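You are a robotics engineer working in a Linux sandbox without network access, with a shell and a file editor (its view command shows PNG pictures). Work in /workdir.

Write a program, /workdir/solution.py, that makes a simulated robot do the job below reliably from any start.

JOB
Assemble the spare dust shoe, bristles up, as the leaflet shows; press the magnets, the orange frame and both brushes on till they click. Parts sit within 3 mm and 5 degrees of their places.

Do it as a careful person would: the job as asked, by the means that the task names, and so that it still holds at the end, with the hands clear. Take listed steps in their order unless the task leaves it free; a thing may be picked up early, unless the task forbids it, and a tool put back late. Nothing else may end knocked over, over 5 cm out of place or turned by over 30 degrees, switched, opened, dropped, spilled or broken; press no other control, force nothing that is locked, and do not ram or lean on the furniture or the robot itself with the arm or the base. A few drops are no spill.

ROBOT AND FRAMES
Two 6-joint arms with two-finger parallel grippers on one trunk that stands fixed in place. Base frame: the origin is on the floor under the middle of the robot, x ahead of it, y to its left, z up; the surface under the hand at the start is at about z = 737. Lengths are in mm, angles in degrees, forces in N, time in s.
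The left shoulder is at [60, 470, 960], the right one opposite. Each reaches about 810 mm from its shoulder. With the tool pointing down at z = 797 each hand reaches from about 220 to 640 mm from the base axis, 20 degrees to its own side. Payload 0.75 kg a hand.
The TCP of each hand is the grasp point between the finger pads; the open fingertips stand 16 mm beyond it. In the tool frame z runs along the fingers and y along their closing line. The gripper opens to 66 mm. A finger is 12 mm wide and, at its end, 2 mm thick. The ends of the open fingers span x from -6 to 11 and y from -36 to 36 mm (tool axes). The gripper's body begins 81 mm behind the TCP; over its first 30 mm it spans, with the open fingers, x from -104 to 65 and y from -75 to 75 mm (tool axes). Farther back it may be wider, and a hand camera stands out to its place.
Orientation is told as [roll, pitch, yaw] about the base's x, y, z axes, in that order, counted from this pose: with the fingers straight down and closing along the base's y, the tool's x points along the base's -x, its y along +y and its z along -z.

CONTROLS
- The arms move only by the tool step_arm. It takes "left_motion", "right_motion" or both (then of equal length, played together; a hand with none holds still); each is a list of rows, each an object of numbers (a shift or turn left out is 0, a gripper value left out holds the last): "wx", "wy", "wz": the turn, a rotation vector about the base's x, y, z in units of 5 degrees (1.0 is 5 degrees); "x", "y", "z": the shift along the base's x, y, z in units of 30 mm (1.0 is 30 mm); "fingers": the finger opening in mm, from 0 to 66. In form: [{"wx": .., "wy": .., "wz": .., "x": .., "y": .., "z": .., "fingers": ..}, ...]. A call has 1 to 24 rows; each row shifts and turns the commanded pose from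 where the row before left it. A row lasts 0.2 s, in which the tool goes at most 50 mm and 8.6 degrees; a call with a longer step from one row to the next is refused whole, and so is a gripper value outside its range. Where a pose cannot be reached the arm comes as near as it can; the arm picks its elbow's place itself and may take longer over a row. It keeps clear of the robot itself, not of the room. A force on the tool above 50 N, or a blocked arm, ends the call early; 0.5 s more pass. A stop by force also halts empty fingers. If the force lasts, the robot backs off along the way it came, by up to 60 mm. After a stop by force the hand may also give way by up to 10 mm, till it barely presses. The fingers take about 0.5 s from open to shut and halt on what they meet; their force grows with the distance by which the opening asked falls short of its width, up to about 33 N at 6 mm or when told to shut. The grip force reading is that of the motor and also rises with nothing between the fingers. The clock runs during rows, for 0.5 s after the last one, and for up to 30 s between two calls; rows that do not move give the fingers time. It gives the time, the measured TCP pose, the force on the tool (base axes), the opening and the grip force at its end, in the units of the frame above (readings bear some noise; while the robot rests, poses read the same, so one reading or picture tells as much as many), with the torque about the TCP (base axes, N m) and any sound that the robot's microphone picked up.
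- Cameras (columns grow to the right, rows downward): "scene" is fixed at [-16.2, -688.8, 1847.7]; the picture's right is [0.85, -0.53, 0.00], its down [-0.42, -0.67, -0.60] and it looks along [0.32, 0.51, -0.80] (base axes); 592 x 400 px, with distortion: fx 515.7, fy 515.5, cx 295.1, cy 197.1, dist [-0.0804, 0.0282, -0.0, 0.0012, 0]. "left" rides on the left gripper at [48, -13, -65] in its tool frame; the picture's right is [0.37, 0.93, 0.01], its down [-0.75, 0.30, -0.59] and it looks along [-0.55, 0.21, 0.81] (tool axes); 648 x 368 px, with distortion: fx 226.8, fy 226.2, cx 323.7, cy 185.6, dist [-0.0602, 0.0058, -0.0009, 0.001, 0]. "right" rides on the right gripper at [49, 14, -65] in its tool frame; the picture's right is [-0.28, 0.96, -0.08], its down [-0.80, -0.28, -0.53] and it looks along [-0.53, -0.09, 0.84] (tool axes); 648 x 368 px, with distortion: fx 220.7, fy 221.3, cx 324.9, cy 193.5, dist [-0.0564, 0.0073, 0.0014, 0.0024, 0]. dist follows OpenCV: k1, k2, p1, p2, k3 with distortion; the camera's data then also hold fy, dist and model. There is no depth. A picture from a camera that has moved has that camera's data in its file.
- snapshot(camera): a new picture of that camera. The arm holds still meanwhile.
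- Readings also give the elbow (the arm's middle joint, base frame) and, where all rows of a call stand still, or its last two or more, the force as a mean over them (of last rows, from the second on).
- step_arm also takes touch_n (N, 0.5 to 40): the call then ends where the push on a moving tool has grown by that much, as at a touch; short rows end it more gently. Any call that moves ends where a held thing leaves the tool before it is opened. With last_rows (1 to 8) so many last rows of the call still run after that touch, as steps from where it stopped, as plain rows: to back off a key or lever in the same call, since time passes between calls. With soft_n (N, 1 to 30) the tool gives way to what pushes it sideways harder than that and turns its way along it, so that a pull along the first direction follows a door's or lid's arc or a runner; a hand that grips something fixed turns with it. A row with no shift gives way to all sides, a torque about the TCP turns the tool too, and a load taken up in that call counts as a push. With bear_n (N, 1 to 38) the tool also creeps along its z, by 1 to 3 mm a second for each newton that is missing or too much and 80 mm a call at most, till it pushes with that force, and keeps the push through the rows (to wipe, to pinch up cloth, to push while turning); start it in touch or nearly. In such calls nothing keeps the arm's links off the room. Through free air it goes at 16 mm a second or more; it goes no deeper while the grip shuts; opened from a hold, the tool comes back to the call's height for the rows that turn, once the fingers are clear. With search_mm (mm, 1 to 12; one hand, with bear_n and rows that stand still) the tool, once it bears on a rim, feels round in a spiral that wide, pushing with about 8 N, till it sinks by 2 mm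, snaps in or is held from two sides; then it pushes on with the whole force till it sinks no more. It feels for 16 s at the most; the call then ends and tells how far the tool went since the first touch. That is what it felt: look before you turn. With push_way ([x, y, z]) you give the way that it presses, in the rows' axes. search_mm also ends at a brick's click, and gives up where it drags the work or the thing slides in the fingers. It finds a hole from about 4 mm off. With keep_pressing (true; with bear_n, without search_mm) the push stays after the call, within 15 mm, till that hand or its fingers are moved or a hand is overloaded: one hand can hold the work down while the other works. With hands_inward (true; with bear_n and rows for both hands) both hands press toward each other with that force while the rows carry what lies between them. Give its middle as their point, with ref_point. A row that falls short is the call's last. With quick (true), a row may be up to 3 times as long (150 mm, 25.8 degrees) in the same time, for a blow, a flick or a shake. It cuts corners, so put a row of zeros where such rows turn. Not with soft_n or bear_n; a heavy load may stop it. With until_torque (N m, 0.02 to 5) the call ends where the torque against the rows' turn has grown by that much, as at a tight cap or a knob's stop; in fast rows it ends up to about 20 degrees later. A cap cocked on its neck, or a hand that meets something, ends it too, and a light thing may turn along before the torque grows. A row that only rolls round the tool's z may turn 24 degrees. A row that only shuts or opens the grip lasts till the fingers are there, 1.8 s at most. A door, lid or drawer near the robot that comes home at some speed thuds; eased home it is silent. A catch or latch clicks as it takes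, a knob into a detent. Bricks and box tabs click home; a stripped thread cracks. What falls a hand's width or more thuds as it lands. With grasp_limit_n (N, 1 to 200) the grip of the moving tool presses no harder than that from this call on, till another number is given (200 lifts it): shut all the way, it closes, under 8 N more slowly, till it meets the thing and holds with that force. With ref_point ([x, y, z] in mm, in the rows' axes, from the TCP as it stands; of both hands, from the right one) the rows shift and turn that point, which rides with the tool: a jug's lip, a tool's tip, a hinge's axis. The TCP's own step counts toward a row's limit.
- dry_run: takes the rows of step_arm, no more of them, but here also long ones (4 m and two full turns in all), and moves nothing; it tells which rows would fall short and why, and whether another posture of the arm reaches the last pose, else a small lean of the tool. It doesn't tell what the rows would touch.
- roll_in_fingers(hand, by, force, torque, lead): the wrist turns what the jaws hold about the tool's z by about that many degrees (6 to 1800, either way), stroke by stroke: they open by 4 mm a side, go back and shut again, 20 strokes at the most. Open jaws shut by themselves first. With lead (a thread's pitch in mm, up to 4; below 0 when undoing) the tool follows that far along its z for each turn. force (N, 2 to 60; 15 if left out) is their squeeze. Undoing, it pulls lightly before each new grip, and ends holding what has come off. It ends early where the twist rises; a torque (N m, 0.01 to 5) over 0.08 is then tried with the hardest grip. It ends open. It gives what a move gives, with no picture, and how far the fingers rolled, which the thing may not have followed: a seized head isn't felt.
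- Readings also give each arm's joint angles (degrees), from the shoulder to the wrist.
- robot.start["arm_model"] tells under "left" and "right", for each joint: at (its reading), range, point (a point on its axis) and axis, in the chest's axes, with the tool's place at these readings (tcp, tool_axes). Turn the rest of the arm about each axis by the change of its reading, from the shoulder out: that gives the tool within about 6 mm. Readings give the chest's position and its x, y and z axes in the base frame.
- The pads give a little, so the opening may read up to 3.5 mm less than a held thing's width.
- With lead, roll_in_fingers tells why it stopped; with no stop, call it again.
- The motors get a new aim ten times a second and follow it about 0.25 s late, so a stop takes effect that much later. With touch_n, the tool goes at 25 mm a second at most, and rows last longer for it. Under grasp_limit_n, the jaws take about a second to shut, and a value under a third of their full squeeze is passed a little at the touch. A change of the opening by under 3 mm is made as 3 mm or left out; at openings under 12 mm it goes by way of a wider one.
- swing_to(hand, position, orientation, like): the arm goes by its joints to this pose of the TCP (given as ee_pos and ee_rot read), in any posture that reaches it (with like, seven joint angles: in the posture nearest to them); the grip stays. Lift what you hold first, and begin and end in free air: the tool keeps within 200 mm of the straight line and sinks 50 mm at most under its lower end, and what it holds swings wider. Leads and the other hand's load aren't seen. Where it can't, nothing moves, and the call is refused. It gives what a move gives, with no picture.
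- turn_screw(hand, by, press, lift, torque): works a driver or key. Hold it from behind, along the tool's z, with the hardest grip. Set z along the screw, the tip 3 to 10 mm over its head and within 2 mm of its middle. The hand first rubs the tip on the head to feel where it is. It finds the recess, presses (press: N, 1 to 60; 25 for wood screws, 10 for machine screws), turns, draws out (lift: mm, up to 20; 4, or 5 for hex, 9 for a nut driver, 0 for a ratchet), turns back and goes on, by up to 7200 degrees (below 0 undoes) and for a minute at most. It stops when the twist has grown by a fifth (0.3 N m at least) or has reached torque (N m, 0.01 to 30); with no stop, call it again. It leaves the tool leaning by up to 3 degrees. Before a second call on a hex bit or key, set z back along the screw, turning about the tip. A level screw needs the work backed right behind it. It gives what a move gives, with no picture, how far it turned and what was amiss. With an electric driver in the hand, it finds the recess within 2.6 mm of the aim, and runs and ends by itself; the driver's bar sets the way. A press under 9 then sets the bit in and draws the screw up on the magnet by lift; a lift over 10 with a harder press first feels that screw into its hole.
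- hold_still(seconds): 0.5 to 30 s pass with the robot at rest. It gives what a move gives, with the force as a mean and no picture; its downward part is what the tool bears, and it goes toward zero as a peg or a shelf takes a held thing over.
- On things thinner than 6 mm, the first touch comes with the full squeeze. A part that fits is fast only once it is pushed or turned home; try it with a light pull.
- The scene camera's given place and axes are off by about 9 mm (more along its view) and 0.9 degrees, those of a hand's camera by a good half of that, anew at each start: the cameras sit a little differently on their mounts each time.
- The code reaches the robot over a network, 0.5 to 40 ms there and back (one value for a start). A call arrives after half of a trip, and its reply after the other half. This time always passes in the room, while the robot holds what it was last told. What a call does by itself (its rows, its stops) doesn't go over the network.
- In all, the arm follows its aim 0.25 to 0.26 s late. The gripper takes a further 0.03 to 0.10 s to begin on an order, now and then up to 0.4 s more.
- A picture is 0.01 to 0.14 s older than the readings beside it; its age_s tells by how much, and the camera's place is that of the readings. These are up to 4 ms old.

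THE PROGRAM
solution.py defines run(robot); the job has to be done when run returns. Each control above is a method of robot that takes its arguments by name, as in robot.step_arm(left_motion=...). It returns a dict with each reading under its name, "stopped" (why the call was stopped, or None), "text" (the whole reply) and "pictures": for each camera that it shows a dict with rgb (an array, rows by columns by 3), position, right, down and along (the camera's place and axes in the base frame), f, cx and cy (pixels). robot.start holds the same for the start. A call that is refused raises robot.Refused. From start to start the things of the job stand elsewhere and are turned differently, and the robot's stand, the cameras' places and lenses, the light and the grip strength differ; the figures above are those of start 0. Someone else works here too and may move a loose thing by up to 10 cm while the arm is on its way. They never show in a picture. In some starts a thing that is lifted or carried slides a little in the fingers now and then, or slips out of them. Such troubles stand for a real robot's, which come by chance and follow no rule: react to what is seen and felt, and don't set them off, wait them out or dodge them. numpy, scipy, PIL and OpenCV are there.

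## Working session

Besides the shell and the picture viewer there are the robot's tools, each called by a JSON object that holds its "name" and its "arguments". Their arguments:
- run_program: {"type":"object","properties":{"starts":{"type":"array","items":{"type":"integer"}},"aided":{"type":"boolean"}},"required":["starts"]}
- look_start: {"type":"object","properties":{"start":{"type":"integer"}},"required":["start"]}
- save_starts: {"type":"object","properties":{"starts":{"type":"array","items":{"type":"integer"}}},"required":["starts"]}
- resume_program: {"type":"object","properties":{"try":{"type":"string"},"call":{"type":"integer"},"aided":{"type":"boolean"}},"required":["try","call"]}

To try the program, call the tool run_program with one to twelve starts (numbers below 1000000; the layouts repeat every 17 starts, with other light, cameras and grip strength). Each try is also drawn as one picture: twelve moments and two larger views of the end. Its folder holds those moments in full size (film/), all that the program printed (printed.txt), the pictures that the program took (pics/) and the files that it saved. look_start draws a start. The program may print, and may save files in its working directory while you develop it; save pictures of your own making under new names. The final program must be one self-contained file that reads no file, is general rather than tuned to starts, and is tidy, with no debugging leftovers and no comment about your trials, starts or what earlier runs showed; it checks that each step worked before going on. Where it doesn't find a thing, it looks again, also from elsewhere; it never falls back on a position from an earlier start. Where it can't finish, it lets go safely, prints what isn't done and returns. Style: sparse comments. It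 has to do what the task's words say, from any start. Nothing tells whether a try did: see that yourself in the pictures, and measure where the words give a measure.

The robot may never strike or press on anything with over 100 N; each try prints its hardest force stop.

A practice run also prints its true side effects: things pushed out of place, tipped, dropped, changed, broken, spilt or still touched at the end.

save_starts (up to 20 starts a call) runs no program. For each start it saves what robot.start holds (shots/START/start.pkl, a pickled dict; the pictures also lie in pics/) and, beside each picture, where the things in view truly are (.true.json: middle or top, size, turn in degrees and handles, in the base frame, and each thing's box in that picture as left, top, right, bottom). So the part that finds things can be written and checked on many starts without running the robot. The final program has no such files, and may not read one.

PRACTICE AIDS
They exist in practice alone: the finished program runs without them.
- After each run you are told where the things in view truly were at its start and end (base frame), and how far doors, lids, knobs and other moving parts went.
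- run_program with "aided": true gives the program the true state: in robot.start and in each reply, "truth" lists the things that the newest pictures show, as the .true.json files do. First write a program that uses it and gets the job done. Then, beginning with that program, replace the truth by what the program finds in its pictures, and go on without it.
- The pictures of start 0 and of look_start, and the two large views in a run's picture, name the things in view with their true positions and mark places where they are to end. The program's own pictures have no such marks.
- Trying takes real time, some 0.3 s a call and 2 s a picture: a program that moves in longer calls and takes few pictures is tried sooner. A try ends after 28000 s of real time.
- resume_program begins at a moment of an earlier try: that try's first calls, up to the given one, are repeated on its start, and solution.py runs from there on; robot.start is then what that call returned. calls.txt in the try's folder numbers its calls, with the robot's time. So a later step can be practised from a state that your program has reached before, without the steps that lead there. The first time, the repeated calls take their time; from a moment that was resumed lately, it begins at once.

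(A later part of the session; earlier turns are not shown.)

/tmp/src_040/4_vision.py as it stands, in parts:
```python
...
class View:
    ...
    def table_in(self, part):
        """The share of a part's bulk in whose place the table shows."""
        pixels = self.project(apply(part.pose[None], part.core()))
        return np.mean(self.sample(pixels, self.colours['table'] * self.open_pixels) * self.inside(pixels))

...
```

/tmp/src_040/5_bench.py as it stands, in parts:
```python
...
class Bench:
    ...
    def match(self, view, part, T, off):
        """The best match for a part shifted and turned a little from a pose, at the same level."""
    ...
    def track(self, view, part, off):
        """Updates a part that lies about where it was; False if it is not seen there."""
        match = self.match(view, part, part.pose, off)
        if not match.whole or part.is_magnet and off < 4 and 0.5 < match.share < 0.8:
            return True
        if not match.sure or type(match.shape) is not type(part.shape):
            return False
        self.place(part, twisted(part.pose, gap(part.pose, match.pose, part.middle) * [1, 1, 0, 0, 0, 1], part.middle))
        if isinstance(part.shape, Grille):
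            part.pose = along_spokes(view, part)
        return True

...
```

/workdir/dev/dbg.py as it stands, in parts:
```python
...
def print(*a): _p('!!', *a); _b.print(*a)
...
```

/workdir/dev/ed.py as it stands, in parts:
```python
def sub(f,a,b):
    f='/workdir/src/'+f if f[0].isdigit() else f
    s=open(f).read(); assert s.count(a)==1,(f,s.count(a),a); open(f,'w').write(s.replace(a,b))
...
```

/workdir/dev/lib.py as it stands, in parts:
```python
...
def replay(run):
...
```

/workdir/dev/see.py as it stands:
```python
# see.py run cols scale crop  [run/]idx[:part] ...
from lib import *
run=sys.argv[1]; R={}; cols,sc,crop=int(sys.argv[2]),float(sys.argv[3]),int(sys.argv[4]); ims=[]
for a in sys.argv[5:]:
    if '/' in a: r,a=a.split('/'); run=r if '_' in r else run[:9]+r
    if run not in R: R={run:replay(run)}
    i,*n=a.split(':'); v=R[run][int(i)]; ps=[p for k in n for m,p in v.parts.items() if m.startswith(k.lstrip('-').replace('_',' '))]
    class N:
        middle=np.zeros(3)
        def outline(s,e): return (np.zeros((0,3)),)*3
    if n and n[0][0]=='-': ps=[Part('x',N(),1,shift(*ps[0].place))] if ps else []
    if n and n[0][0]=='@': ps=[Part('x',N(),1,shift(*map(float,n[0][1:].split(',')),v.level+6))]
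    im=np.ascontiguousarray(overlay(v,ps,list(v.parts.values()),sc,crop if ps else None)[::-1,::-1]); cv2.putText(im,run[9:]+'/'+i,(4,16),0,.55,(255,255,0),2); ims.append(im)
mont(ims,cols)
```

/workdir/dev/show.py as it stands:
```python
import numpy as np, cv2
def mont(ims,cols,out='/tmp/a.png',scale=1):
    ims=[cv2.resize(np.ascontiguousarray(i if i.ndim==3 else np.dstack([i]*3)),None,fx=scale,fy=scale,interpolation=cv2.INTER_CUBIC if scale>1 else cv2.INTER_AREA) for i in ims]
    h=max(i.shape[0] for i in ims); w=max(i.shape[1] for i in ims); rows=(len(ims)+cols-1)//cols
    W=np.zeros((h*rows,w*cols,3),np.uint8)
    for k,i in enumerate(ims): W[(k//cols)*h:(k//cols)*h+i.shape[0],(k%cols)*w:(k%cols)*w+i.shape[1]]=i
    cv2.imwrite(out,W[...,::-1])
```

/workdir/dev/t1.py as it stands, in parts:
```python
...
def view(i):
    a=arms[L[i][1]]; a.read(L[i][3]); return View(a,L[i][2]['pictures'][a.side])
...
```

{"name": "run_program", "arguments": {"starts": [91,92,93,94,95,96,97,98]}}

```text
start 91: the program ran to its end; ended at 885 s after 517 calls; force stops 0; side effects: none; picture: runs/042_start91/film.png
truly, at the start (base frame, mm): dust shoe body middle [545.0, 104.0, 750.0], turned -92.0 degrees; spindle collar middle [573.0, -66.0, 752.0], turned -9.0 degrees; hose grille middle [484.0, 333.0, 752.0], turned -2.0 degrees; magnet plug middle [467.0, -34.0, 748.0], turned -167.0 degrees; magnet plug middle [350.0, -36.0, 748.0], turned 116.0 degrees; brush frame middle [423.0, 138.0, 750.0], turned -89.0 degrees; wide brush middle [589.0, 299.0, 763.0], turned -82.0 degrees; narrow brush middle [449.0, -115.0, 763.0], turned 157.0 degrees; jog wheel middle [521.0, 511.0, 754.0], turned -43.0 degrees; crank handle middle [608.0, 506.0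, 753.0], turned -59.0 degrees; selector knob middle [658.0, 436.0, 754.0], turned -147.0 degrees; front shell middle [594.0, 625.0, 749.0], turned -96.0 degrees; selector knob middle [678.0, 548.0, 754.0], turned -94.0 degrees
truly, at the end (base frame, mm): dust shoe body middle [465.0, 330.0, 750.0], turned 53.0 degrees; spindle collar middle [442.0, 300.0, 756.0], turned 134.0 degrees; hose grille middle [492.0, 367.0, 762.0], turned 51.0 degrees; magnet plug middle [447.0, 351.0, 759.0], turned 8.0 degrees; magnet plug middle [490.0, 319.0, 759.0], turned -175.0 degrees; brush frame middle [465.0, 330.0, 765.0], turned 53.0 degrees; wide brush middle [440.0, 297.0, 788.0], turned 53.0 degrees; narrow brush middle [493.0, 368.0, 788.0], turned 53.0 degrees; jog wheel middle [521.0, 511.0, 754.0], turned -43.0 degrees; crank handle middle [608.0, 506.0, 753.0], turned -59.0 degrees; front shell middle [594.0, 625.0, 749.0], turned -96.0 degrees; selector knob middle [658.0, 436.0, 754.0], turned -147.0 degrees
The dust shoe is assembled.

start 92: the program ran to its end; ended at 1176 s after 681 calls; force stops 0; side effects: none; picture: runs/042_start92/film.png
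truly, at the start (base frame, mm): dust shoe body middle [496.0, 67.0, 738.0], turned -124.0 degrees; spindle collar middle [351.0, -149.0, 741.0], turned 66.0 degrees; hose grille middle [334.0, 257.0, 741.0], turned 145.0 degrees; magnet plug middle [291.0, -102.0, 736.0], turned -11.0 degrees; magnet plug middle [264.0, -7.0, 736.0], turned -145.0 degrees; brush frame middle [347.0, 28.0, 739.0], turned 96.0 degrees; wide brush middle [489.0, -164.0, 752.0], turned 34.0 degrees; narrow brush middle [456.0, 268.0, 752.0], turned 44.0 degrees; leaflet middle [699.0, 63.0, 863.0], turned -93.0 degrees; selector knob middle [551.0, 401.0, 742.0], turned -114.0 degrees; crank handle middle [424.0, 528.0, 741.0], turned -80.0 degrees; selector knob middle [534.0, 511.0, 742.0], turned -65.0 degrees
truly, at the end (base frame, mm): dust shoe body middle [392.0, 390.0, 738.0], turned 40.0 degrees; spindle collar middle [362.0, 365.0, 745.0], turned -79.0 degrees; hose grille middle [429.0, 421.0, 750.0], turned -3.0 degrees; magnet plug middle [379.0, 415.0, 748.0], turned 14.0 degrees; magnet plug middle [415.0, 373.0, 748.0], turned 72.0 degrees; brush frame middle [392.0, 390.0, 755.0], turned 40.0 degrees; wide brush middle [360.0, 363.0, 778.0], turned 41.0 degrees; narrow brush middle [429.0, 421.0, 778.0], turned 40.0 degrees; jog wheel middle [343.0, 547.0, 742.0], turned -134.0 degrees; selector knob middle [534.0, 511.0, 742.0], turned -65.0 degrees; front shell middle [493.0, 609.0, 737.0], turned -94.0 degrees; selector knob middle [551.0, 401.0, 742.0], turned -114.0 degrees; controller case middle [472.0, 732.0, 741.0], turned -111.0 degrees
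Trying again: the second magnet is not where it was.
Trying again: the second magnet is not where it was.
Trying again: the narrow brush is not home.
The dust shoe is assembled.

start 93: the program ran to its end; ended at 906 s after 536 calls; force stops 0; side effects: none; picture: runs/042_start93/film.png
truly, at the start (base frame, mm): dust shoe body middle [479.0, -9.0, 752.0], turned -87.0 degrees; spindle collar middle [316.0, 250.0, 755.0], turned -132.0 degrees; hose grille middle [363.0, -242.0, 754.0], turned -166.0 degrees; magnet plug middle [389.0, -189.0, 750.0], turned 64.0 degrees; magnet plug middle [447.0, -139.0, 750.0], turned 176.0 degrees; brush frame middle [357.0, 78.0, 752.0], turned 90.0 degrees; wide brush middle [394.0, 307.0, 766.0], turned 89.0 degrees; narrow brush middle [462.0, -226.0, 766.0], turned 118.0 degrees
truly, at the end (base frame, mm): dust shoe body middle [441.0, 244.0, 752.0], turned -70.0 degrees; spindle collar middle [428.0, 280.0, 759.0], turned -50.0 degrees; hose grille middle [458.0, 199.0, 764.0], turned 22.0 degrees; magnet plug middle [469.0, 248.0, 761.0], turned -115.0 degrees; magnet plug middle [418.0, 228.0, 761.0], turned 140.0 degrees; brush frame middle [441.0, 244.0, 768.0], turned -70.0 degrees; wide brush middle [427.0, 283.0, 792.0], turned -70.0 degrees; narrow brush middle [458.0, 198.0, 792.0], turned -70.0 degrees; jog wheel middle [328.0, 451.0, 755.0], turned -105.0 degrees; front shell middle [429.0, 530.0, 750.0], turned -90.0 degrees; crank handle middle [444.0, 429.0, 754.0], turned -47.0 degrees; controller case middle [440.0, 663.0, 754.0], turned -105.0 degrees; selector knob middle [558.0, 426.0, 755.0], turned -92.0 degrees; selector knob middle [559.0, 378.0, 755.0], turned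 -127.0 degrees; circuit board middle [444.0, 745.0, 762.0], turned -88.0 degrees
The dust shoe is assembled.

start 94: the program ran to its end; ended at 1245 s after 717 calls; force stops 0; side effects: none; picture: runs/042_start94/film.png
truly, at the start (base frame, mm): dust shoe body middle [475.0, 80.0, 757.0], turned 74.0 degrees; spindle collar middle [322.0, 297.0, 760.0], turned 85.0 degrees; hose grille middle [340.0, -165.0, 760.0], turned 20.0 degrees; magnet plug middle [440.0, -190.0, 755.0], turned -59.0 degrees; magnet plug middle [391.0, -172.0, 755.0], turned 130.0 degrees; brush frame middle [341.0, 132.0, 758.0], turned 76.0 degrees; wide brush middle [458.0, 297.0, 771.0], turned -73.0 degrees; narrow brush middle [399.0, -105.0, 771.0], turned -88.0 degrees; leaflet middle [710.0, 29.0, 882.0], turned -91.0 degrees; selector knob middle [495.0, 459.0, 761.0], turned -48.0 degrees; crank handle middle [465.0, 489.0, 760.0], turned -74.0 degrees; jog wheel middle [353.0, 516.0, 761.0], turned -108.0 degrees
truly, at the end (base frame, mm): dust shoe body middle [488.0, 158.0, 757.0], turned -100.0 degrees; spindle collar middle [494.0, 196.0, 764.0], turned -74.0 degrees; hose grille middle [480.0, 112.0, 769.0], turned -100.0 degrees; magnet plug middle [514.0, 148.0, 766.0], turned 16.0 degrees; magnet plug middle [460.0, 157.0, 766.0], turned 63.0 degrees; brush frame middle [488.0, 158.0, 773.0], turned -99.0 degrees; wide brush middle [495.0, 199.0, 796.0], turned -100.0 degrees; narrow brush middle [480.0, 112.0, 796.0], turned -99.0 degrees; jog wheel middle [353.0, 516.0, 761.0], turned -108.0 degrees; selector knob middle [495.0, 459.0, 761.0], turned -48.0 degrees; front shell middle [465.0, 625.0, 756.0], turned -93.0 degrees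; controller case middle [449.0, 727.0, 760.0], turned -86.0 degrees
Trying again: the wide brush has moved.
Trying again: the second magnet is not where it was.
Trying again: the wide brush is not home.
The dust shoe is assembled.

start 95: the program ran to its end; ended at 998 s after 568 calls; force stops 0; side effects: none; picture: runs/042_start95/film.png
truly, at the start (base frame, mm): dust shoe body middle [359.0, 104.0, 743.0], turned -107.0 degrees; spindle collar middle [236.0, 240.0, 746.0], turned -77.0 degrees; hose grille middle [259.0, -147.0, 745.0], turned -49.0 degrees; magnet plug middle [390.0, -95.0, 741.0], turned -43.0 degrees; magnet plug middle [341.0, -227.0, 741.0], turned -32.0 degrees; brush frame middle [241.0, -8.0, 743.0], turned 106.0 degrees; wide brush middle [422.0, -155.0, 756.0], turned -81.0 degrees; narrow brush middle [351.0, 263.0, 756.0], turned 103.0 degrees; leaflet middle [584.0, 57.0, 868.0], turned -84.0 degrees
truly, at the end (base frame, mm): dust shoe body middle [361.0, 100.0, 743.0], turned -108.0 degrees; spindle collar middle [372.0, 135.0, 749.0], turned 133.0 degrees; hose grille middle [348.0, 57.0, 755.0], turned -18.0 degrees; magnet plug middle [335.0, 102.0, 752.0], turned -91.0 degrees; magnet plug middle [384.0, 87.0, 752.0], turned 88.0 degrees; brush frame middle [361.0, 100.0, 758.0], turned -108.0 degrees; wide brush middle [373.0, 138.0, 781.0], turned -108.0 degrees; narrow brush middle [347.0, 57.0, 781.0], turned -107.0 degrees; crank handle middle [321.0, 451.0, 746.0], turned -81.0 degrees; selector knob middle [330.0, 502.0, 747.0], turned -113.0 degrees; jog wheel middle [257.0, 428.0, 746.0], turned -118.0 degrees; front shell middle [292.0, 560.0, 742.0], turned -65.0 degrees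; selector knob middle [416.0, 402.0, 747.0], turned -62.0 degrees; controller case middle [227.0, 648.0, 745.0], turned -71.0 degrees; leaflet middle [507.0, 695.0, 868.0], turned -83.0 degrees; circuit board middle [263.0, 766.0, 753.0], turned -83.0 degrees
The dust shoe is assembled.

start 96: the program ran to its end; ended at 1270 s after 737 calls; force stops 0; side effects: none; picture: runs/042_start96/film.png
truly, at the start (base frame, mm): dust shoe body middle [551.0, 54.0, 740.0], turned -96.0 degrees; spindle collar middle [373.0, 322.0, 743.0], turned 55.0 degrees; hose grille middle [377.0, -188.0, 742.0], turned 95.0 degrees; magnet plug middle [423.0, -51.0, 738.0], turned 163.0 degrees; magnet plug middle [442.0, -115.0, 738.0], turned -118.0 degrees; brush frame middle [398.0, 71.0, 740.0], turned -101.0 degrees; wide brush middle [529.0, 317.0, 754.0], turned 59.0 degrees; narrow brush middle [568.0, -120.0, 754.0], turned 85.0 degrees; crank handle middle [485.0, 468.0, 742.0], turned -101.0 degrees; jog wheel middle [421.0, 528.0, 743.0], turned -55.0 degrees; selector knob middle [574.0, 466.0, 743.0], turned -75.0 degrees
truly, at the end (base frame, mm): dust shoe body middle [483.0, 272.0, 740.0], turned 59.0 degrees; spindle collar middle [463.0, 240.0, 747.0], turned 34.0 degrees; hose grille middle [508.0, 313.0, 752.0], turned -76.0 degrees; magnet plug middle [463.0, 292.0, 749.0], turned 148.0 degrees; magnet plug middle [510.0, 264.0, 749.0], turned 164.0 degrees; brush frame middle [483.0, 272.0, 756.0], turned 59.0 degrees; wide brush middle [462.0, 237.0, 780.0], turned 60.0 degrees; narrow brush middle [508.0, 314.0, 780.0], turned 59.0 degrees; jog wheel middle [421.0, 528.0, 743.0], turned -55.0 degrees; crank handle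 middle [485.0, 468.0, 742.0], turned -101.0 degrees; selector knob middle [574.0, 466.0, 743.0], turned -75.0 degrees; front shell middle [548.0, 601.0, 738.0], turned -78.0 degrees; selector knob middle [598.0, 513.0, 743.0], turned -83.0 degrees; controller case middle [465.0, 729.0, 742.0], turned -103.0 degrees
Trying again: the first magnet does not go in.
Trying again: the first magnet is not where it was.
The dust shoe is assembled.

start 97: the program ran to its end; ended at 1326 s after 744 calls; force stops 0; side effects: none; picture: runs/042_start97/film.png
truly, at the start (base frame, mm): dust shoe body middle [425.0, 59.0, 754.0], turned -85.0 degrees; spindle collar middle [433.0, 383.0, 757.0], turned 68.0 degrees; hose grille middle [290.0, -46.0, 756.0], turned 4.0 degrees; magnet plug middle [331.0, -162.0, 752.0], turned 116.0 degrees; magnet plug middle [473.0, 202.0, 752.0], turned 42.0 degrees; brush frame middle [300.0, 94.0, 754.0], turned -90.0 degrees; wide brush middle [362.0, 289.0, 768.0], turned 40.0 degrees; narrow brush middle [396.0, -121.0, 768.0], turned -60.0 degrees; selector knob middle [500.0, 479.0, 757.0], turned -111.0 degrees; jog wheel middle [341.0, 484.0, 757.0], turned -72.0 degrees; selector knob middle [548.0, 515.0, 757.0], turned -48.0 degrees; crank handle middle [506.0, 546.0, 756.0], turned -39.0 degrees; leaflet middle [644.0, 98.0, 878.0], turned -94.0 degrees; front shell middle [419.0, 634.0, 752.0], turned -99.0 degrees; controller case middle [416.0, 728.0, 756.0], turned -96.0 degrees
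truly, at the end (base frame, mm): dust shoe body middle [421.0, 228.0, 754.0], turned 113.0 degrees; spindle collar middle [437.0, 192.0, 761.0], turned -83.0 degrees; hose grille middle [403.0, 272.0, 766.0], turned 69.0 degrees; magnet plug middle [444.0, 245.0, 763.0], turned -43.0 degrees; magnet plug middle [393.0, 223.0, 763.0], turned 3.0 degrees; brush frame middle [421.0, 228.0, 770.0], turned 113.0 degrees; wide brush middle [437.0, 189.0, 794.0], turned 113.0 degrees; narrow brush middle [402.0, 273.0, 794.0], turned 113.0 degrees; jog wheel middle [341.0, 484.0, 757.0], turned -72.0 degrees; front shell middle [419.0, 634.0, 752.0], turned -99.0 degrees; selector knob middle [500.0, 479.0, 757.0], turned -111.0 degrees; crank handle middle [506.0, 546.0, 756.0], turned -39.0 degrees; selector knob middle [548.0, 515.0, 757.0], turned -48.0 degrees
Trying again: something stands on the free table.
The dust shoe is assembled.

start 98: the program ran to its end; ended at 850 s after 489 calls; force stops 0; side effects: none; picture: runs/042_start98/film.png
truly, at the start (base frame, mm): dust shoe body middle [539.0, 24.0, 756.0], turned -94.0 degrees; spindle collar middle [364.0, 215.0, 759.0], turned -12.0 degrees; hose grille middle [522.0, -249.0, 759.0], turned 70.0 degrees; magnet plug middle [584.0, -116.0, 754.0], turned 118.0 degrees; magnet plug middle [441.0, -88.0, 754.0], turned 14.0 degrees; brush frame middle [362.0, 72.0, 757.0], turned -3.0 degrees; wide brush middle [507.0, 206.0, 770.0], turned -90.0 degrees; narrow brush middle [471.0, -168.0, 770.0], turned 7.0 degrees; jog wheel middle [348.0, 416.0, 759.0], turned -112.0 degrees
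truly, at the end (base frame, mm): dust shoe body middle [444.0, 334.0, 756.0], turned -170.0 degrees; spindle collar middle [482.0, 341.0, 763.0], turned -82.0 degrees; hose grille middle [397.0, 326.0, 768.0], turned 145.0 degrees; magnet plug middle [443.0, 306.0, 766.0], turned -101.0 degrees; magnet plug middle [433.0, 360.0, 766.0], turned 101.0 degrees; brush frame middle [444.0, 334.0, 772.0], turned -170.0 degrees; wide brush middle [486.0, 341.0, 796.0], turned -170.0 degrees; narrow brush middle [396.0, 325.0, 796.0], turned -170.0 degrees; jog wheel middle [348.0, 416.0, 759.0], turned -112.0 degrees; front shell middle [456.0, 556.0, 754.0], turned -92.0 degrees; selector knob middle [528.0, 437.0, 759.0], turned -110.0 degrees; controller case middle [470.0, 660.0, 758.0], turned -89.0 degrees; selector knob middle [595.0, 410.0, 759.0], turned -43.0 degrees; circuit board middle [462.0, 766.0, 765.0], turned -83.0 degrees
Trying again: something stands on the free table.
The dust shoe is assembled.
```

```bash
cd /workdir && cp -r src /tmp/src_042 && dev/brief.sh 042
```

```text
== /workdir/runs/042_start91

[first magnet 77 level 740.2 scale 0.952] grille:L[477,343]/0 put body:L[541,114]/12 put first:L[466,-25]/34 put first:L[399,6]/0 ins.@8 press <snap> h0.1 
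[second magnet 177] second:R[349,-28]/0 put second:L[426,-18]/44 put second:L[498,132]/0 ins. <snap>@8 
[collar 245] collar:R[572,-57]/24 put collar:L[399,21]/0 ins.@8 press@8 h0.2 
[grille 307] grille:L[495,228]/0 ins.@8 press@8 h-0.2 
[frame 345] frame:L[419,147]/0 ins.@8 press@17 <snap>@24 h-0.2 
[wide brush 388] wide:L[583,307]/0 ins.@8 t0.5/ press@24 <snap>@30 h-14.3 
[narrow brush 441] narrow:R[446,-106]/0 put narrow:L[435,-3]/0 (t#85) ins.@8 t0.0/ press@17 <snap>@24 h-16.0 !! The dust shoe is assembled. cpu 82 MB 511
== /workdir/runs/042_start92

[first magnet 78 level 730.0 scale 0.986] body:L[494,70]/12 put first:R[291,-99]/18 put first:L[438,-36]/34 put first:L[420,75]/0 ins.. <snap>@8 
[second magnet 177] second:L[263,-4]/36 (t#38) !! Trying again: the second magnet is not where it was. 
[recover 186] second:L[263,-4]/27 (t#48) !! Trying again: the second magnet is not where it was. 
[recover 221] second:L[263,-5]/27 put second:L[375,174]/34 put second:L[492,258]/0 ins. <snap>@8 
[collar 306] collar:R[350,-146]/24 put collar:L[435,57]/0 ins.@8 press@8 h0.4 
[grille 371] grille:L[331,260]/0 ins..@8 press@8 h0.2 
[frame 418] frame:L[346,30]/0 ins.@8 press@24 <snap>@30 h0.0 
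[wide brush 464] wide:R[491,-159]/0 put wide:L[402,15]/0 ins.@8 t1.1/ press@17 <snap>@24 h-17.4 
[narrow brush 543] narrow:L[440,220]/0 ins.o.o@8 t0.5/ press (t#110) (t#110) h-inf !! Trying again: the narrow brush is not home. 
[recover 586] narrow:L[443,409]/0 (h#121) put (h#122) narrow:L[399,258]/0 ins.@8 t0.6/ press (t#129) (t#129)@8 <snap>@17 h-15.2 !! The dust shoe is assembled. cpu 111 MB 534
== /workdir/runs/042_start93

[first magnet 81 level 741.6 scale 0.983] wide:L[393,310]/0 put body:L[479,-9]/0 put first:R[389,-189]/39 put first:L[438,69]/0 ins..... <snap>@8 
[second magnet 200] second:R[448,-139]/0 put second:L[417,-45]/44 put second:L[432,105]/0 ins. <snap>@8 
[collar 266] collar:L[316,249]/0 ins.@8 press@8 h1.6 
[grille 304] grille:R[364,-243]/0 put grille:L[327,-45]/0 ins.@8 press@8 h1.3 
[frame 368] frame:L[357,78]/0 ins..@8 press <snap>@8 h1.5 
[wide brush 414] wide:L[561,267]/0 ins.@8 t0.4/ press@17 <snap>@24 h-14.4 
[narrow brush 461] narrow:R[461,-223]/0 put narrow:L[393,-15]/0 ins.@8 t1.0/ press (t#93) (t#94)@17 <snap>@24 h-13.9 !! The dust shoe is assembled. cpu 80 MB 416
== /workdir/runs/042_start94

[first magnet 81 level 748.0 scale 0.960] wide:L[458,296]/0 (t#22) #22 !! Trying again: the wide brush has moved. 
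[recover 87] no(#29wide) body:L[474,82]/0 put first:R[440,-188]/0 put first:R[477,-129]/44 put first:L[435,54]/0 ins.... <snap>@8 
[second magnet 228] second:R[392,-170]/9 put second:R[462,-135]/44 put second:L[417,60]/0 (t#56) !! Trying again: the second magnet is not where it was. 
[recover 274] second:L[407,54]/34 put second:L[417,321]/0 ins. <snap>@8 
[collar 344] collar:L[320,299]/0 ins.@8 press@8 h0.8 
[grille 390] grille:R[340,-163]/0 put grille:L[345,-3]/0 ins.@8 press@8 h0.5 
[frame 455] frame:L[340,135]/0 ins.@8 press@24 <snap>@30 h0.8 
[wide brush 502] wide:L[530,342]/0 ins.o (t#99) (t#99).@8 t0.9/ press h-inf !! Trying again: the wide brush is not home. 
[recover 545] wide:L[480,203]/0 put wide:L[381,204]/0 ins.@8 t0.6/ press@17 <snap>@24 h-16.0 
[narrow brush 643] narrow:R[399,-106]/0 put narrow:L[387,18]/0 ins.@8 t0.2/ press (t#131)@17 <snap>@24 h-14.1 !! The dust shoe is assembled. cpu 111 MB 488
== /workdir/runs/042_start95

[first magnet 82 level 734.9 scale 0.926] first:R[340,-229]/0 put first:R[339,-69]/0 put first:L[336,-159]/44 put first:L[330,-12]/0 ins.... <snap>@8 
[second magnet 181] second:R[390,-98]/9 put second:R[327,-168]/44 put second:L[315,3]/0 ins... <snap>@8 
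[collar 265] collar:L[238,239]/24 (h#52) ins.@8 press@8 h0.8 
[grille 308] grille:R[258,-149]/12 put grille:L[360,-21]/0 ins.@8 press@8 h0.9 
[frame 371] frame:R[240,-9]/24 put frame:L[366,-51]/0 ins..@8 press <snap>@8 h0.9 
[wide brush 443] wide:R[421,-161]/0 put wide:L[333,-69]/0 ins.@8 t1.6/ press@17 <snap>@24 h-13.9 
[narrow brush 514] narrow:L[352,265]/0 ins.@8 t0.3/ press (t#96) (t#97)@8 <snap>@17 h-13.5 !! The dust shoe is assembled. cpu 89 MB 503
== /workdir/runs/042_start96

[first magnet 78 level 729.5 scale 0.976] wide:L[524,324]/0 put body:L[546,58]/12 put first:R[420,-48]/9 put first:L[450,-36]/44 put first:L[477,135]/0 ins.............. !! Trying again: the first magnet does not go in. put 
[recover 272] first:L[534,201]/0 (t#64) !! Trying again: the first magnet is not where it was. 
[recover 308] no(#72first) first:L[493,110]/0 ins.. <snap>@8 
[second magnet 368] second:R[439,-111]/0 put second:L[435,-51]/44 put second:L[495,144]/0 ins.. <snap>@8 
[collar 439] collar:L[367,325]/0 ins.@8 press@8 h0.5 
[grille 477] grille:R[375,-185]/0 put grille:L[375,-51]/12 put grille:L[498,156]/0 ins..@8 press@8 h0.7 
[frame 563] frame:L[393,75]/0 ins.@8 press@8 <snap>@17 h0.7 
[wide brush 606] wide:L[408,411]/0 ins.@8 t0.9/ press@8 <snap>@17 h-12.5 
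[narrow brush 660] narrow:R[566,-112]/12 put narrow:L[429,33]/0 ins.o@8 t0.7/ press@17 <snap>@24 h-18.6 !! The dust shoe is assembled. cpu 99 MB 503
== /workdir/runs/042_start97

[first magnet 84 level 744.8 scale 0.984] wide:L[371,287]/0 put body:L[429,55]/0 put first:L[479,199]/0 put first:L[432,126]/34 #34 !! Trying again: something stands on the free table. 
[recover 151] no(#41body) body:L[446,215]/0 put first:L[434,123]/34 put first:L[378,21]/0 ins........ <snap>@8 
[second magnet 302] second:R[334,-164]/9 put second:L[384,-57]/44 put second:L[378,54]/0 ins..... <snap>@8 
[collar 401] collar:L[439,379]/0 ins.@8 press@8 h1.2 
[grille 444] grille:L[295,-48]/0 ins.@8 press@8 h1.3 
[frame 484] frame:L[304,92]/0 ins (t#94).@8 press@17 <snap>@24 h1.5 
[wide brush 530] wide:L[531,387]/0 ins.@8 t2.0/ press <snap> h-11.5 
[narrow brush 577] narrow:R[401,-127]/0 put narrow:L[339,36]/0 ins (h#112).o.o.o.o.o.o.o.o.o.o.o.o.o.o@8 t1.0/ press@17 <snap>@24 h-13.6 !! The dust shoe is assembled. cpu 102 MB 489
== /workdir/runs/042_start98

[first magnet 77 level 746.0 scale 0.981] body:L[533,25]/12 put first:R[579,-116]/18 put first:L[444,-57]/44 put first:L[384,153]/0 ins. <snap>@8 
[second magnet 161] second:L[436,-89]/39 put second:L[420,258]/0 ins. <snap>@8 
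[collar 205] collar:L[358,215]/0 ins.@8 press@8 h0.2 
[grille 244] grille:R[516,-248]/0 put grille:L[366,-21]/0 ins.@8 press@8 h0.7 
[frame 310] frame:L[356,72]/0 ins. <snap>@8 
[wide brush 338] wide:L[501,204]/0 ins.o@8 t2.0/ press@24 <snap>@30 h-14.4 
[narrow brush 392] narrow:R[468,-167]/0 (h#74) put narrow:L[405,-6]/0 #76 !! Trying again: something stands on the free table. 
[recover 419] narrow:L[403,-1]/0 ins.@8 t0.7/ press@17 <snap>@24 h-16.0 !! The dust shoe is assembled. cpu 85 MB 504
```

```bash
cd /workdir && grep -E "#(38|48) " runs/042_start92/out.txt; sed -n '/INSERT first/,/does not go/p' runs/042_start96/out.txt | head -46 | grep -v settle | cut -c1-80; sed -n '/PICK narrow brush left/,/PRESS/p' runs/042_start97/out.txt | grep -v -E "settle|circle" | cut -c1-80 | head -40; cd dev; python3 see.py 042_start92 2 1 0 38:second 48:second 97/112:narrow:frame 97/113:narrow:frame 98/76:narrow 96/40:body
```

```text
   track #38 second magnet Lying LOST share 0.00 n 0 
   track #48 second magnet Lying LOST share 0.00 n 0 
INSERT first magnet call 172
   track #38 body  [-0.64 -0.05  0.13] share 0.98 n 120 
   track #39 body  [0.11 0.08 0.09] share 0.99 n 102 
   peck [ 1.33 -0.81 -0.92 -0.16 -0.3   0.06] F 12
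   track #40 body  [-0.16 -0.07 -0.05] share 0.94 n 102 
   peck [ 2.11  0.37 -0.92  0.04 -0.34 -0.19] F 11
   track #41 body  [ 0.09 -0.22 -0.08] share 0.98 n 99 
   peck [ 0.76 -1.26 -1.3  -0.04 -0.37 -0.2 ] F 12
   track #42 body  [-0.04  0.62  0.13] share 0.90 n 92 
   peck [-0.4  -0.54 -1.18  0.03  0.15 -0.01] F 10
   track #43 body  [ 0.06 -0.01  0.  ] share 0.92 n 98 
   peck [ 0.36  0.18 -1.2  -0.07 -0.08 -0.06] F 10
   track #44 body  [-0.04 -0.29 -0.01] share 0.95 n 101 
   peck [ 0.42 -0.51 -1.58 -0.17  0.07 -0.23] F 11
   track #45 body  [-0.05 -0.05  0.05] share 0.98 n 98 
   peck [-0.03 -0.58 -2.6   0.11  0.15 -0.15] F 9
   track #46 body  [ 0.22  0.   -0.06] share 0.94 n 97 
   peck [ 0.5  -0.78 -1.46 -0.1   0.05 -0.06] F 10
   track #47 body  [-0.28  0.02 -0.08] share 0.96 n 101 
   peck [-0.01 -0.16 -1.84 -0.09 -0.09  0.03] F 11
   track #48 body  [ 0.4  -0.11 -0.03] share 0.91 n 92 
   peck [-0.56  0.22 -1.52 -0.03  0.01  0.24] F 10
   track #49 body  [-0.26  0.14  0.02] share 0.93 n 100 
   peck [ 0.74 -0.89 -1.55 -0.16  0.1   0.4 ] F 11
   track #50 body  [0.07 0.06 0.05] share 0.96 n 96 
   peck [ 0.18  0.72 -1.8  -0.06 -0.26 -0.04] F 9
   track #51 body  [-0.08  0.03 -0.02] share 0.91 n 96 
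   peck [ 1.08  0.26 -1.91 -0.02 -0.31 -0.06] F 10
   track #52 body  [-0.09 -0.15  0.02] share 0.97 n 100 
   peck [ 0.72 -1.04 -2.04  0.11 -0.01  0.07] F 10
!! Trying again: the first magnet does not go in.
INSERT first magnet call 349
PICK narrow brush left at [339.  36.] grip [119. -19.   1.] lean 0 call 597
   track #109 narrow brush  [2.27 0.57 0.07] share 0.92 n 78 
   track #110 narrow brush  [-0.44  0.19 -0.26] share 0.95 n 59 
   held #111 [ 0.36 -0.5  -0.11  0.7   0.55 -0.44]
   width 9.8 closed 8.9 lifted 8.9
INSERT narrow brush call 611
   held #112 [ 0.23  0.23 -0.05  0.45  0.6   0.64] NOFLOW
   track #112 frame  [ 1.37 -1.06  0.4 ] share 0.95 n 37 
   held #113 [-0.47  0.58 -0.04  0.23  0.52  0.38] flow
   track #113 frame  [-0.01 -0.16  0.02] share 0.82 n 33 
   peck [-0.23 -0.22 -2.03  0.03 -0.03  0.03] F 8
   held #114 [-0.33  0.04 -0.47  0.77  0.03  0.14] flow
   track #114 frame  [-0.04 -2.99 -1.41] share 0.93 n 37 
   peck [ 1.33  0.05 -1.9  -0.1  -0.3   0.32] F 11
   held #115 [-0.24  0.09 -0.43  0.44 -0.1  -0.08] flow
   track #115 frame  [ 0.55 -1.18 -1.21] share 0.95 n 40 
   peck [ 0.7  -1.17 -1.69 -0.09 -0.43  0.03] F 12
   held #116 [-0.1  -0.04 -0.11  0.29 -0.04  0.1 ] flow
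   track #116 frame  [ 0.39 -0.71 -1.25] share 0.88 n 38 
   peck [ 1.29 -0.96 -1.97 -0.08 -0.24 -0.15] F 15
   held #117 [-0.13  0.02 -0.19  0.27 -0.19  0.01] flow
   track #117 frame  [ 0.2  -0.48 -1.35] share 0.90 n 38 
   peck [ 1.39 -0.6  -1.47 -0.07 -0.37 -0.17] F 11
   held #118 [-0.02 -0.05 -0.01  0.19 -0.06  0.01] flow
   track #118 frame  [-0.23 -1.39 -1.33] share 0.85 n 33 
   peck [ 0.44  0.09 -1.83  0.05 -0.07 -0.16] F 10
   held #119 [-0.07  0.06 -0.12  0.06 -0.2   0.04] flow
   track #119 frame  [-0.9   0.01 -1.25] share 0.97 n 39 
   peck [ 0.43 -0.51 -1.43 -0.09 -0.45  0.06] F 11
   held #120 [-0.06  0.03 -0.1  -0.06 -0.11 -0.  ] flow
   track #120 frame  [ 0.44 -0.73 -1.04] share 0.93 n 40 
   peck [-0.53 -0.11 -1.88  0.07 -0.26 -0.33] F 14
   held #121 [-0.07 -0.31  0.01  0.21 -0.76  1.2 ] flow
   track #121 frame  [-0.9   0.28 -1.37] share 0.95 n 39 
   peck [ 1.24 -0.15 -1.72  0.03 -0.17 -0.28] F 11
   held #122 [ 0.01  0.01  0.03 -0.02 -0.22  0.06] flow
   track #122 frame  [1.09 0.15 0.07] share 0.87 n 45 
   peck [-0.15 -0.52 -1.31 -0.18 -0.19 -0.16] F 11
   held #123 [ 0.07 -0.03  0.13 -0.2  -0.04  0.05] flow
   track #123 frame  [ 1.39 -0.26  0.24] share 0.96 n 51 Traceback (most recent call last):
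  File "/workdir/dev/see.py", line 13, in <module>
    im=np.ascontiguousarray(overlay(v,ps,list(v.parts.values()),sc,crop if ps else None)[::-1,::-1]); cv2.putText(im,run[9:]+'/'+i,(4,16),0,.55,(255,255,0),2); ims.append(im)
                            ~~~~~~~^^^^^^^^^^^^^^^^^^^^^^^^^^^^^^^^^^^^^^^^^^^^^^^^^^^^^
  File "/workdir/dev/lib.py", line 12, in overlay
    px,n=view.across(p.pose,e); off=view.seek(px,n,p.shape.tone,1.5)
                                                   ^^^^^^^^^^^^
AttributeError: 'LyingMagnet' object has no attribute 'tone'
```

View /tmp/a.png

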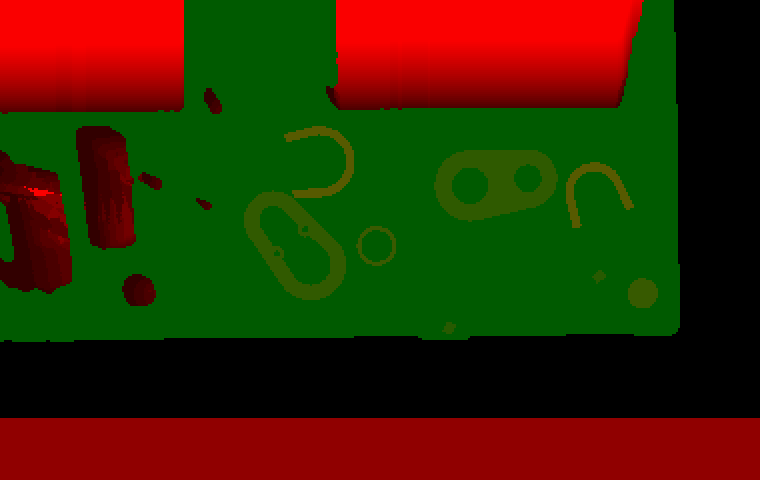

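```bash
cd /workdir/dev; python3 see.py 042_start92 2 1 0 38 48 97/113:narrow:frame 97/120:narrow:frame 98/76:narrow 96/45:body
```

```text
(no output)
```

View /tmp/a.png

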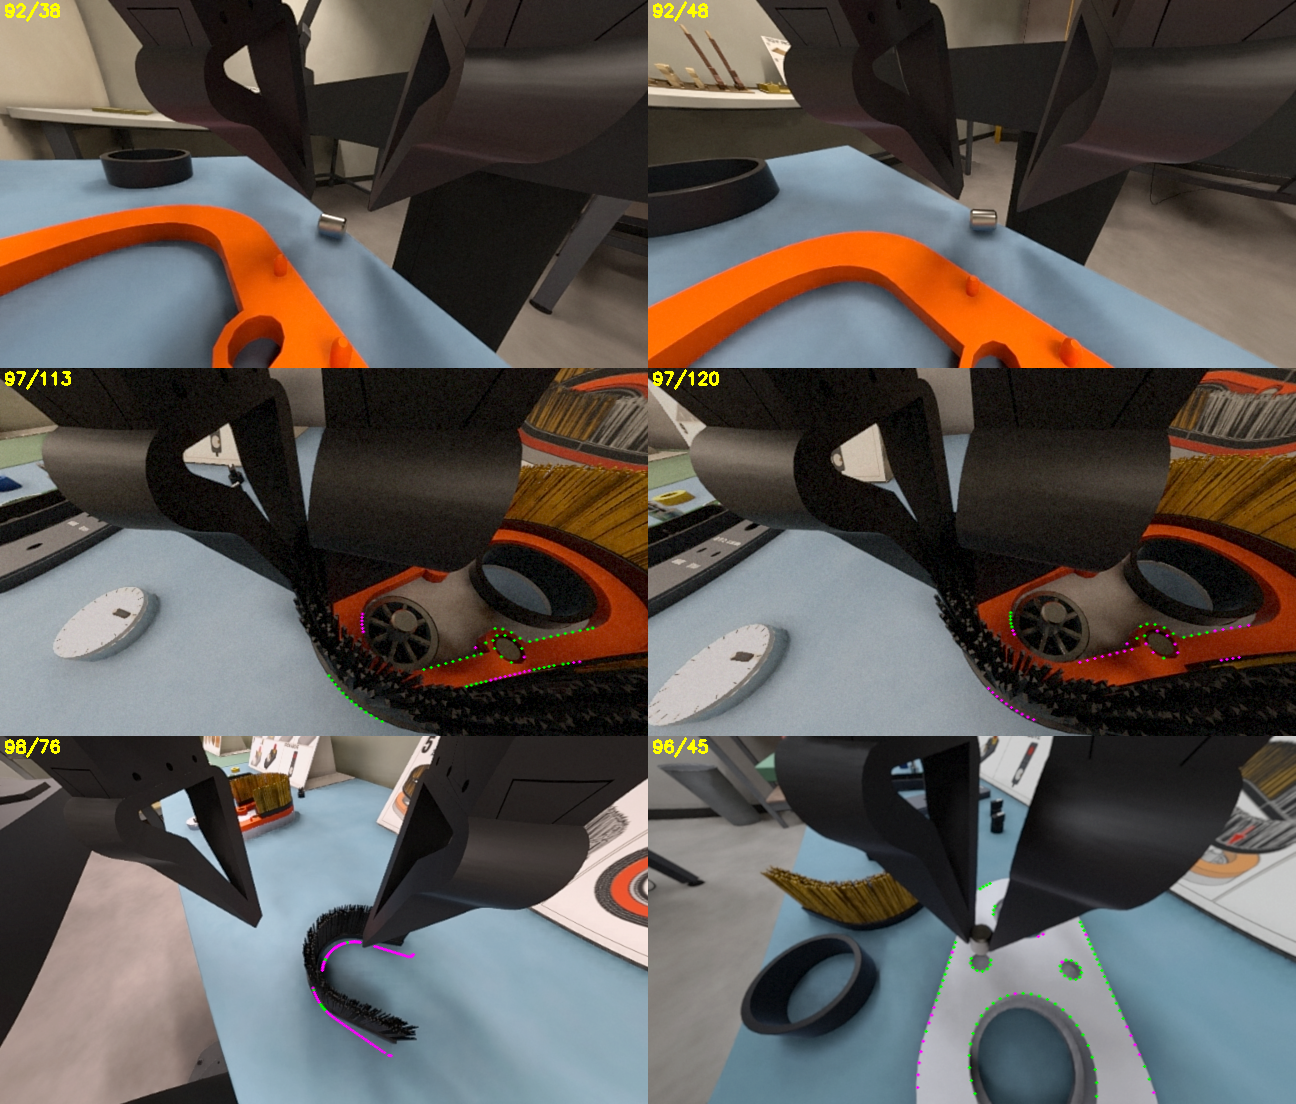

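```bash
cd /workdir/dev && cat > /tmp/g.py <<'E'
from lib import *
import re,os
N=[]
for d in sorted(glob.glob('/workdir/runs/03[5679]_*')+glob.glob('/workdir/runs/04[12]_*')):
    run=os.path.basename(d); vs=replay(run); prev=-9
    for l in open(d+'/out.txt'):
        m=re.match(r'\s+track #(\d+) (\w+ magnet).*share ([\d.]+)',l)
        if not m: continue
        i=int(m[1]); v=vs[i]; p=v.parts.get(m[2]); second=i==prev+1; prev=i
        if p is None: continue
        t=float(v.table_in(p))
        if float(m[3])<.5 or 'LOST' in l and '78' not in run: print(run,i,'second' if second else 'first',type(p.shape).__name__,m[3],'table %.2f'%t)
        elif second: N.append((t,isinstance(p.shape,Magnet)))
N=np.array(N); print([np.percentile(N[N[:,1]==k,0],[5,50,95,100]) for k in (0,1)])
E
python3 - < /tmp/g.py
```

```text
035_start52 31 second LyingMagnet 0.00 table 1.00
035_start57 48 first Magnet 0.74 table 0.37
036_start61 23 first LyingMagnet 0.63 table 0.00
036_start61 36 second LyingMagnet 0.00 table 1.00
037_start68 48 second Magnet 0.00 table 1.00
039_start78 34 second LyingMagnet 0.00 table 1.00
039_start81 84 second LyingMagnet 0.00 table 0.97
041_start78 38 first LyingMagnet 0.00 table 1.00
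041_start83 44 second LyingMagnet 0.46 table 0.00
042_start92 38 second LyingMagnet 0.00 table 0.01
042_start92 47 first LyingMagnet 0.48 table 0.01
042_start92 48 second LyingMagnet 0.00 table 0.00
042_start94 56 first Magnet 0.00 table 1.00
042_start96 64 second Magnet 0.00 table 1.00
[array([0.  , 0.  , 0.06, 0.5 ]), array([0.  , 0.08, 0.28, 0.38])]
```

```bash
cd /workdir/dev && python3 - <<'E'
from ed import *
sub('5_bench.py', """        if not match.whole or part.is_magnet and off < 4 and 0.5 < match.share < 0.8:
            return True
""", """        if part.is_magnet and (not match.whole or not match.sure or off < 4 and match.share < 0.8):
            return not match.whole or view.table_in(part) < 0.7
""")
E
cd ..; sed -n '/INSERT narrow/,/not home/p' runs/042_start92/out.txt | head -30 | cut -c1-100; sed -n '/INSERT wide/,/not home/p' runs/042_start94/out.txt | head -24 | cut -c1-100; cd dev; python3 see.py 042_start92 2 1 0 107:narrow:frame 109:narrow:frame 110:narrow:frame 94/98:wide:frame 99:wide:frame 101:wide:frame
```

```text
INSERT narrow brush call 557
   held #106 [-0.1  -0.04 -0.06  0.02 -0.05 -0.11] flow
   track #106 frame  [ 0.49 -0.29  0.49] share 0.90 n 44 
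   held #107 [-0.03  0.01 -0.03  0.01 -0.06 -0.04] flow
   track #107 frame  [ 0.15  0.08 -0.01] share 0.85 n 41 
   settle x1 [ 0.56 -0.47  0.27 -0.15 -0.3   0.09]
   peck [-0.29  0.89 -1.35  0.02  0.03 -0.01] F 7
   circle [ 1.58  0.22 -2.57 -0.12 -0.45  0.04]
   held #108 [-0.16 -0.09  0.04  0.99 -0.95  0.28] flow
   track #108 frame  [-1.27 -0.96  0.58] share 0.88 n 42 
   settle x1 [-0.25  0.26  0.62  0.18 -0.05  0.23]
   peck [ 0.34 -0.19 -1.53 -0.07  0.05  0.04] F 10
   circle [ 2.42 -0.04 -3.39 -0.09 -0.32  0.13]
   bear 8 [  1.85   0.35 -12.51  -0.09  -0.65   0.13] F 9 open 8.7
   held #109 [-0.12 -0.05 -0.26  0.31 -0.19 -0.19] flow
   RIDE False 0.5/
PRESS narrow brush 82 call 581
   track #110 frame  LOST share 0.73 n 11 
   track #110 body  LOST share 0.45 n 15 
   track #110 wide brush  [-3.16  0.89  3.06] share 0.98 n 60 
   HEIGHT -inf
!! Trying again: the narrow brush is not home.
INSERT narrow brush call 644
   held #126 [ 0.07 -0.07  0.06  0.31  0.18  0.1 ] flow
   track #126 frame  [-3.97 11.25  1.52] share 0.58 n 71 
   held #127 [ 0.07 -0.11 -0.04  0.18  0.11  0.09] flow
   track #127 frame  [ 0.3  -0.31  0.15] share 0.76 n 71 
   settle x1 [ 0.5  -0.42 -0.62  0.02 -0.04 -0.15]
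   peck [-0.8  -0.16 -5.35  0.01 -0.1   0.07] F 2
   bear 8 [ -0.57  -0.32 -10.88   0.1   -0.32   0.16] F 12 open 9.2
INSERT wide brush call 516
   held #97 [ 0.03  0.01 -0.04  0.03  0.04 -0.  ] flow
   track #97 frame  [-0.29  1.58  0.26] share 0.89 n 55 
   held #98 [-0.06 -0.02 -0.    0.   -0.07  0.01] flow
   track #98 frame  [-0.31 -0.52 -0.06] share 0.91 n 40 
   settle x1 [-0.37 -0.64 -0.46  0.05  0.23  0.36]
   peck [-0.08  1.31 -0.39 -0.36 -0.33 -0.15] F 8
   circle [ 2.83 -0.03 -1.8  -0.46 -0.72  0.08]
   held #99 [-0.18 -0.04 -0.16  1.1  -0.92  0.48] flow
   track #99 frame  LOST share 0.38 n 18 
   track #99 body  LOST share 0.00 n 0 
   settle x4 [-0.97 -1.31  0.19 -0.06 -0.09  0.04]
   peck [-1.3  -0.54 -5.79  0.04  0.26  0.05] F 3
   bear 8 [ -0.45  -1.04 -10.96  -0.39  -0.31   0.1 ] F 12 open 8.0
   held #100 [-0.13 -0.03  0.02  0.22 -0.3   0.21] flow
   RIDE False 0.9/
PRESS wide brush -7 call 540
   track #101 frame  [ 4.65 -5.43 -2.12] share 0.96 n 26 
   HEIGHT -inf
!! Trying again: the wide brush is not home.
INSERT wide brush call 603
   held #116 [-0.09 -0.11 -0.24  0.31 -0.02 -0.6 ] flow
   track #116 frame  [ 0.44 -0.55 -0.01] share 0.75 n 65 
   held #117 [ 0.06  0.12 -0.13 -0.15  0.07 -0.02] flow
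```

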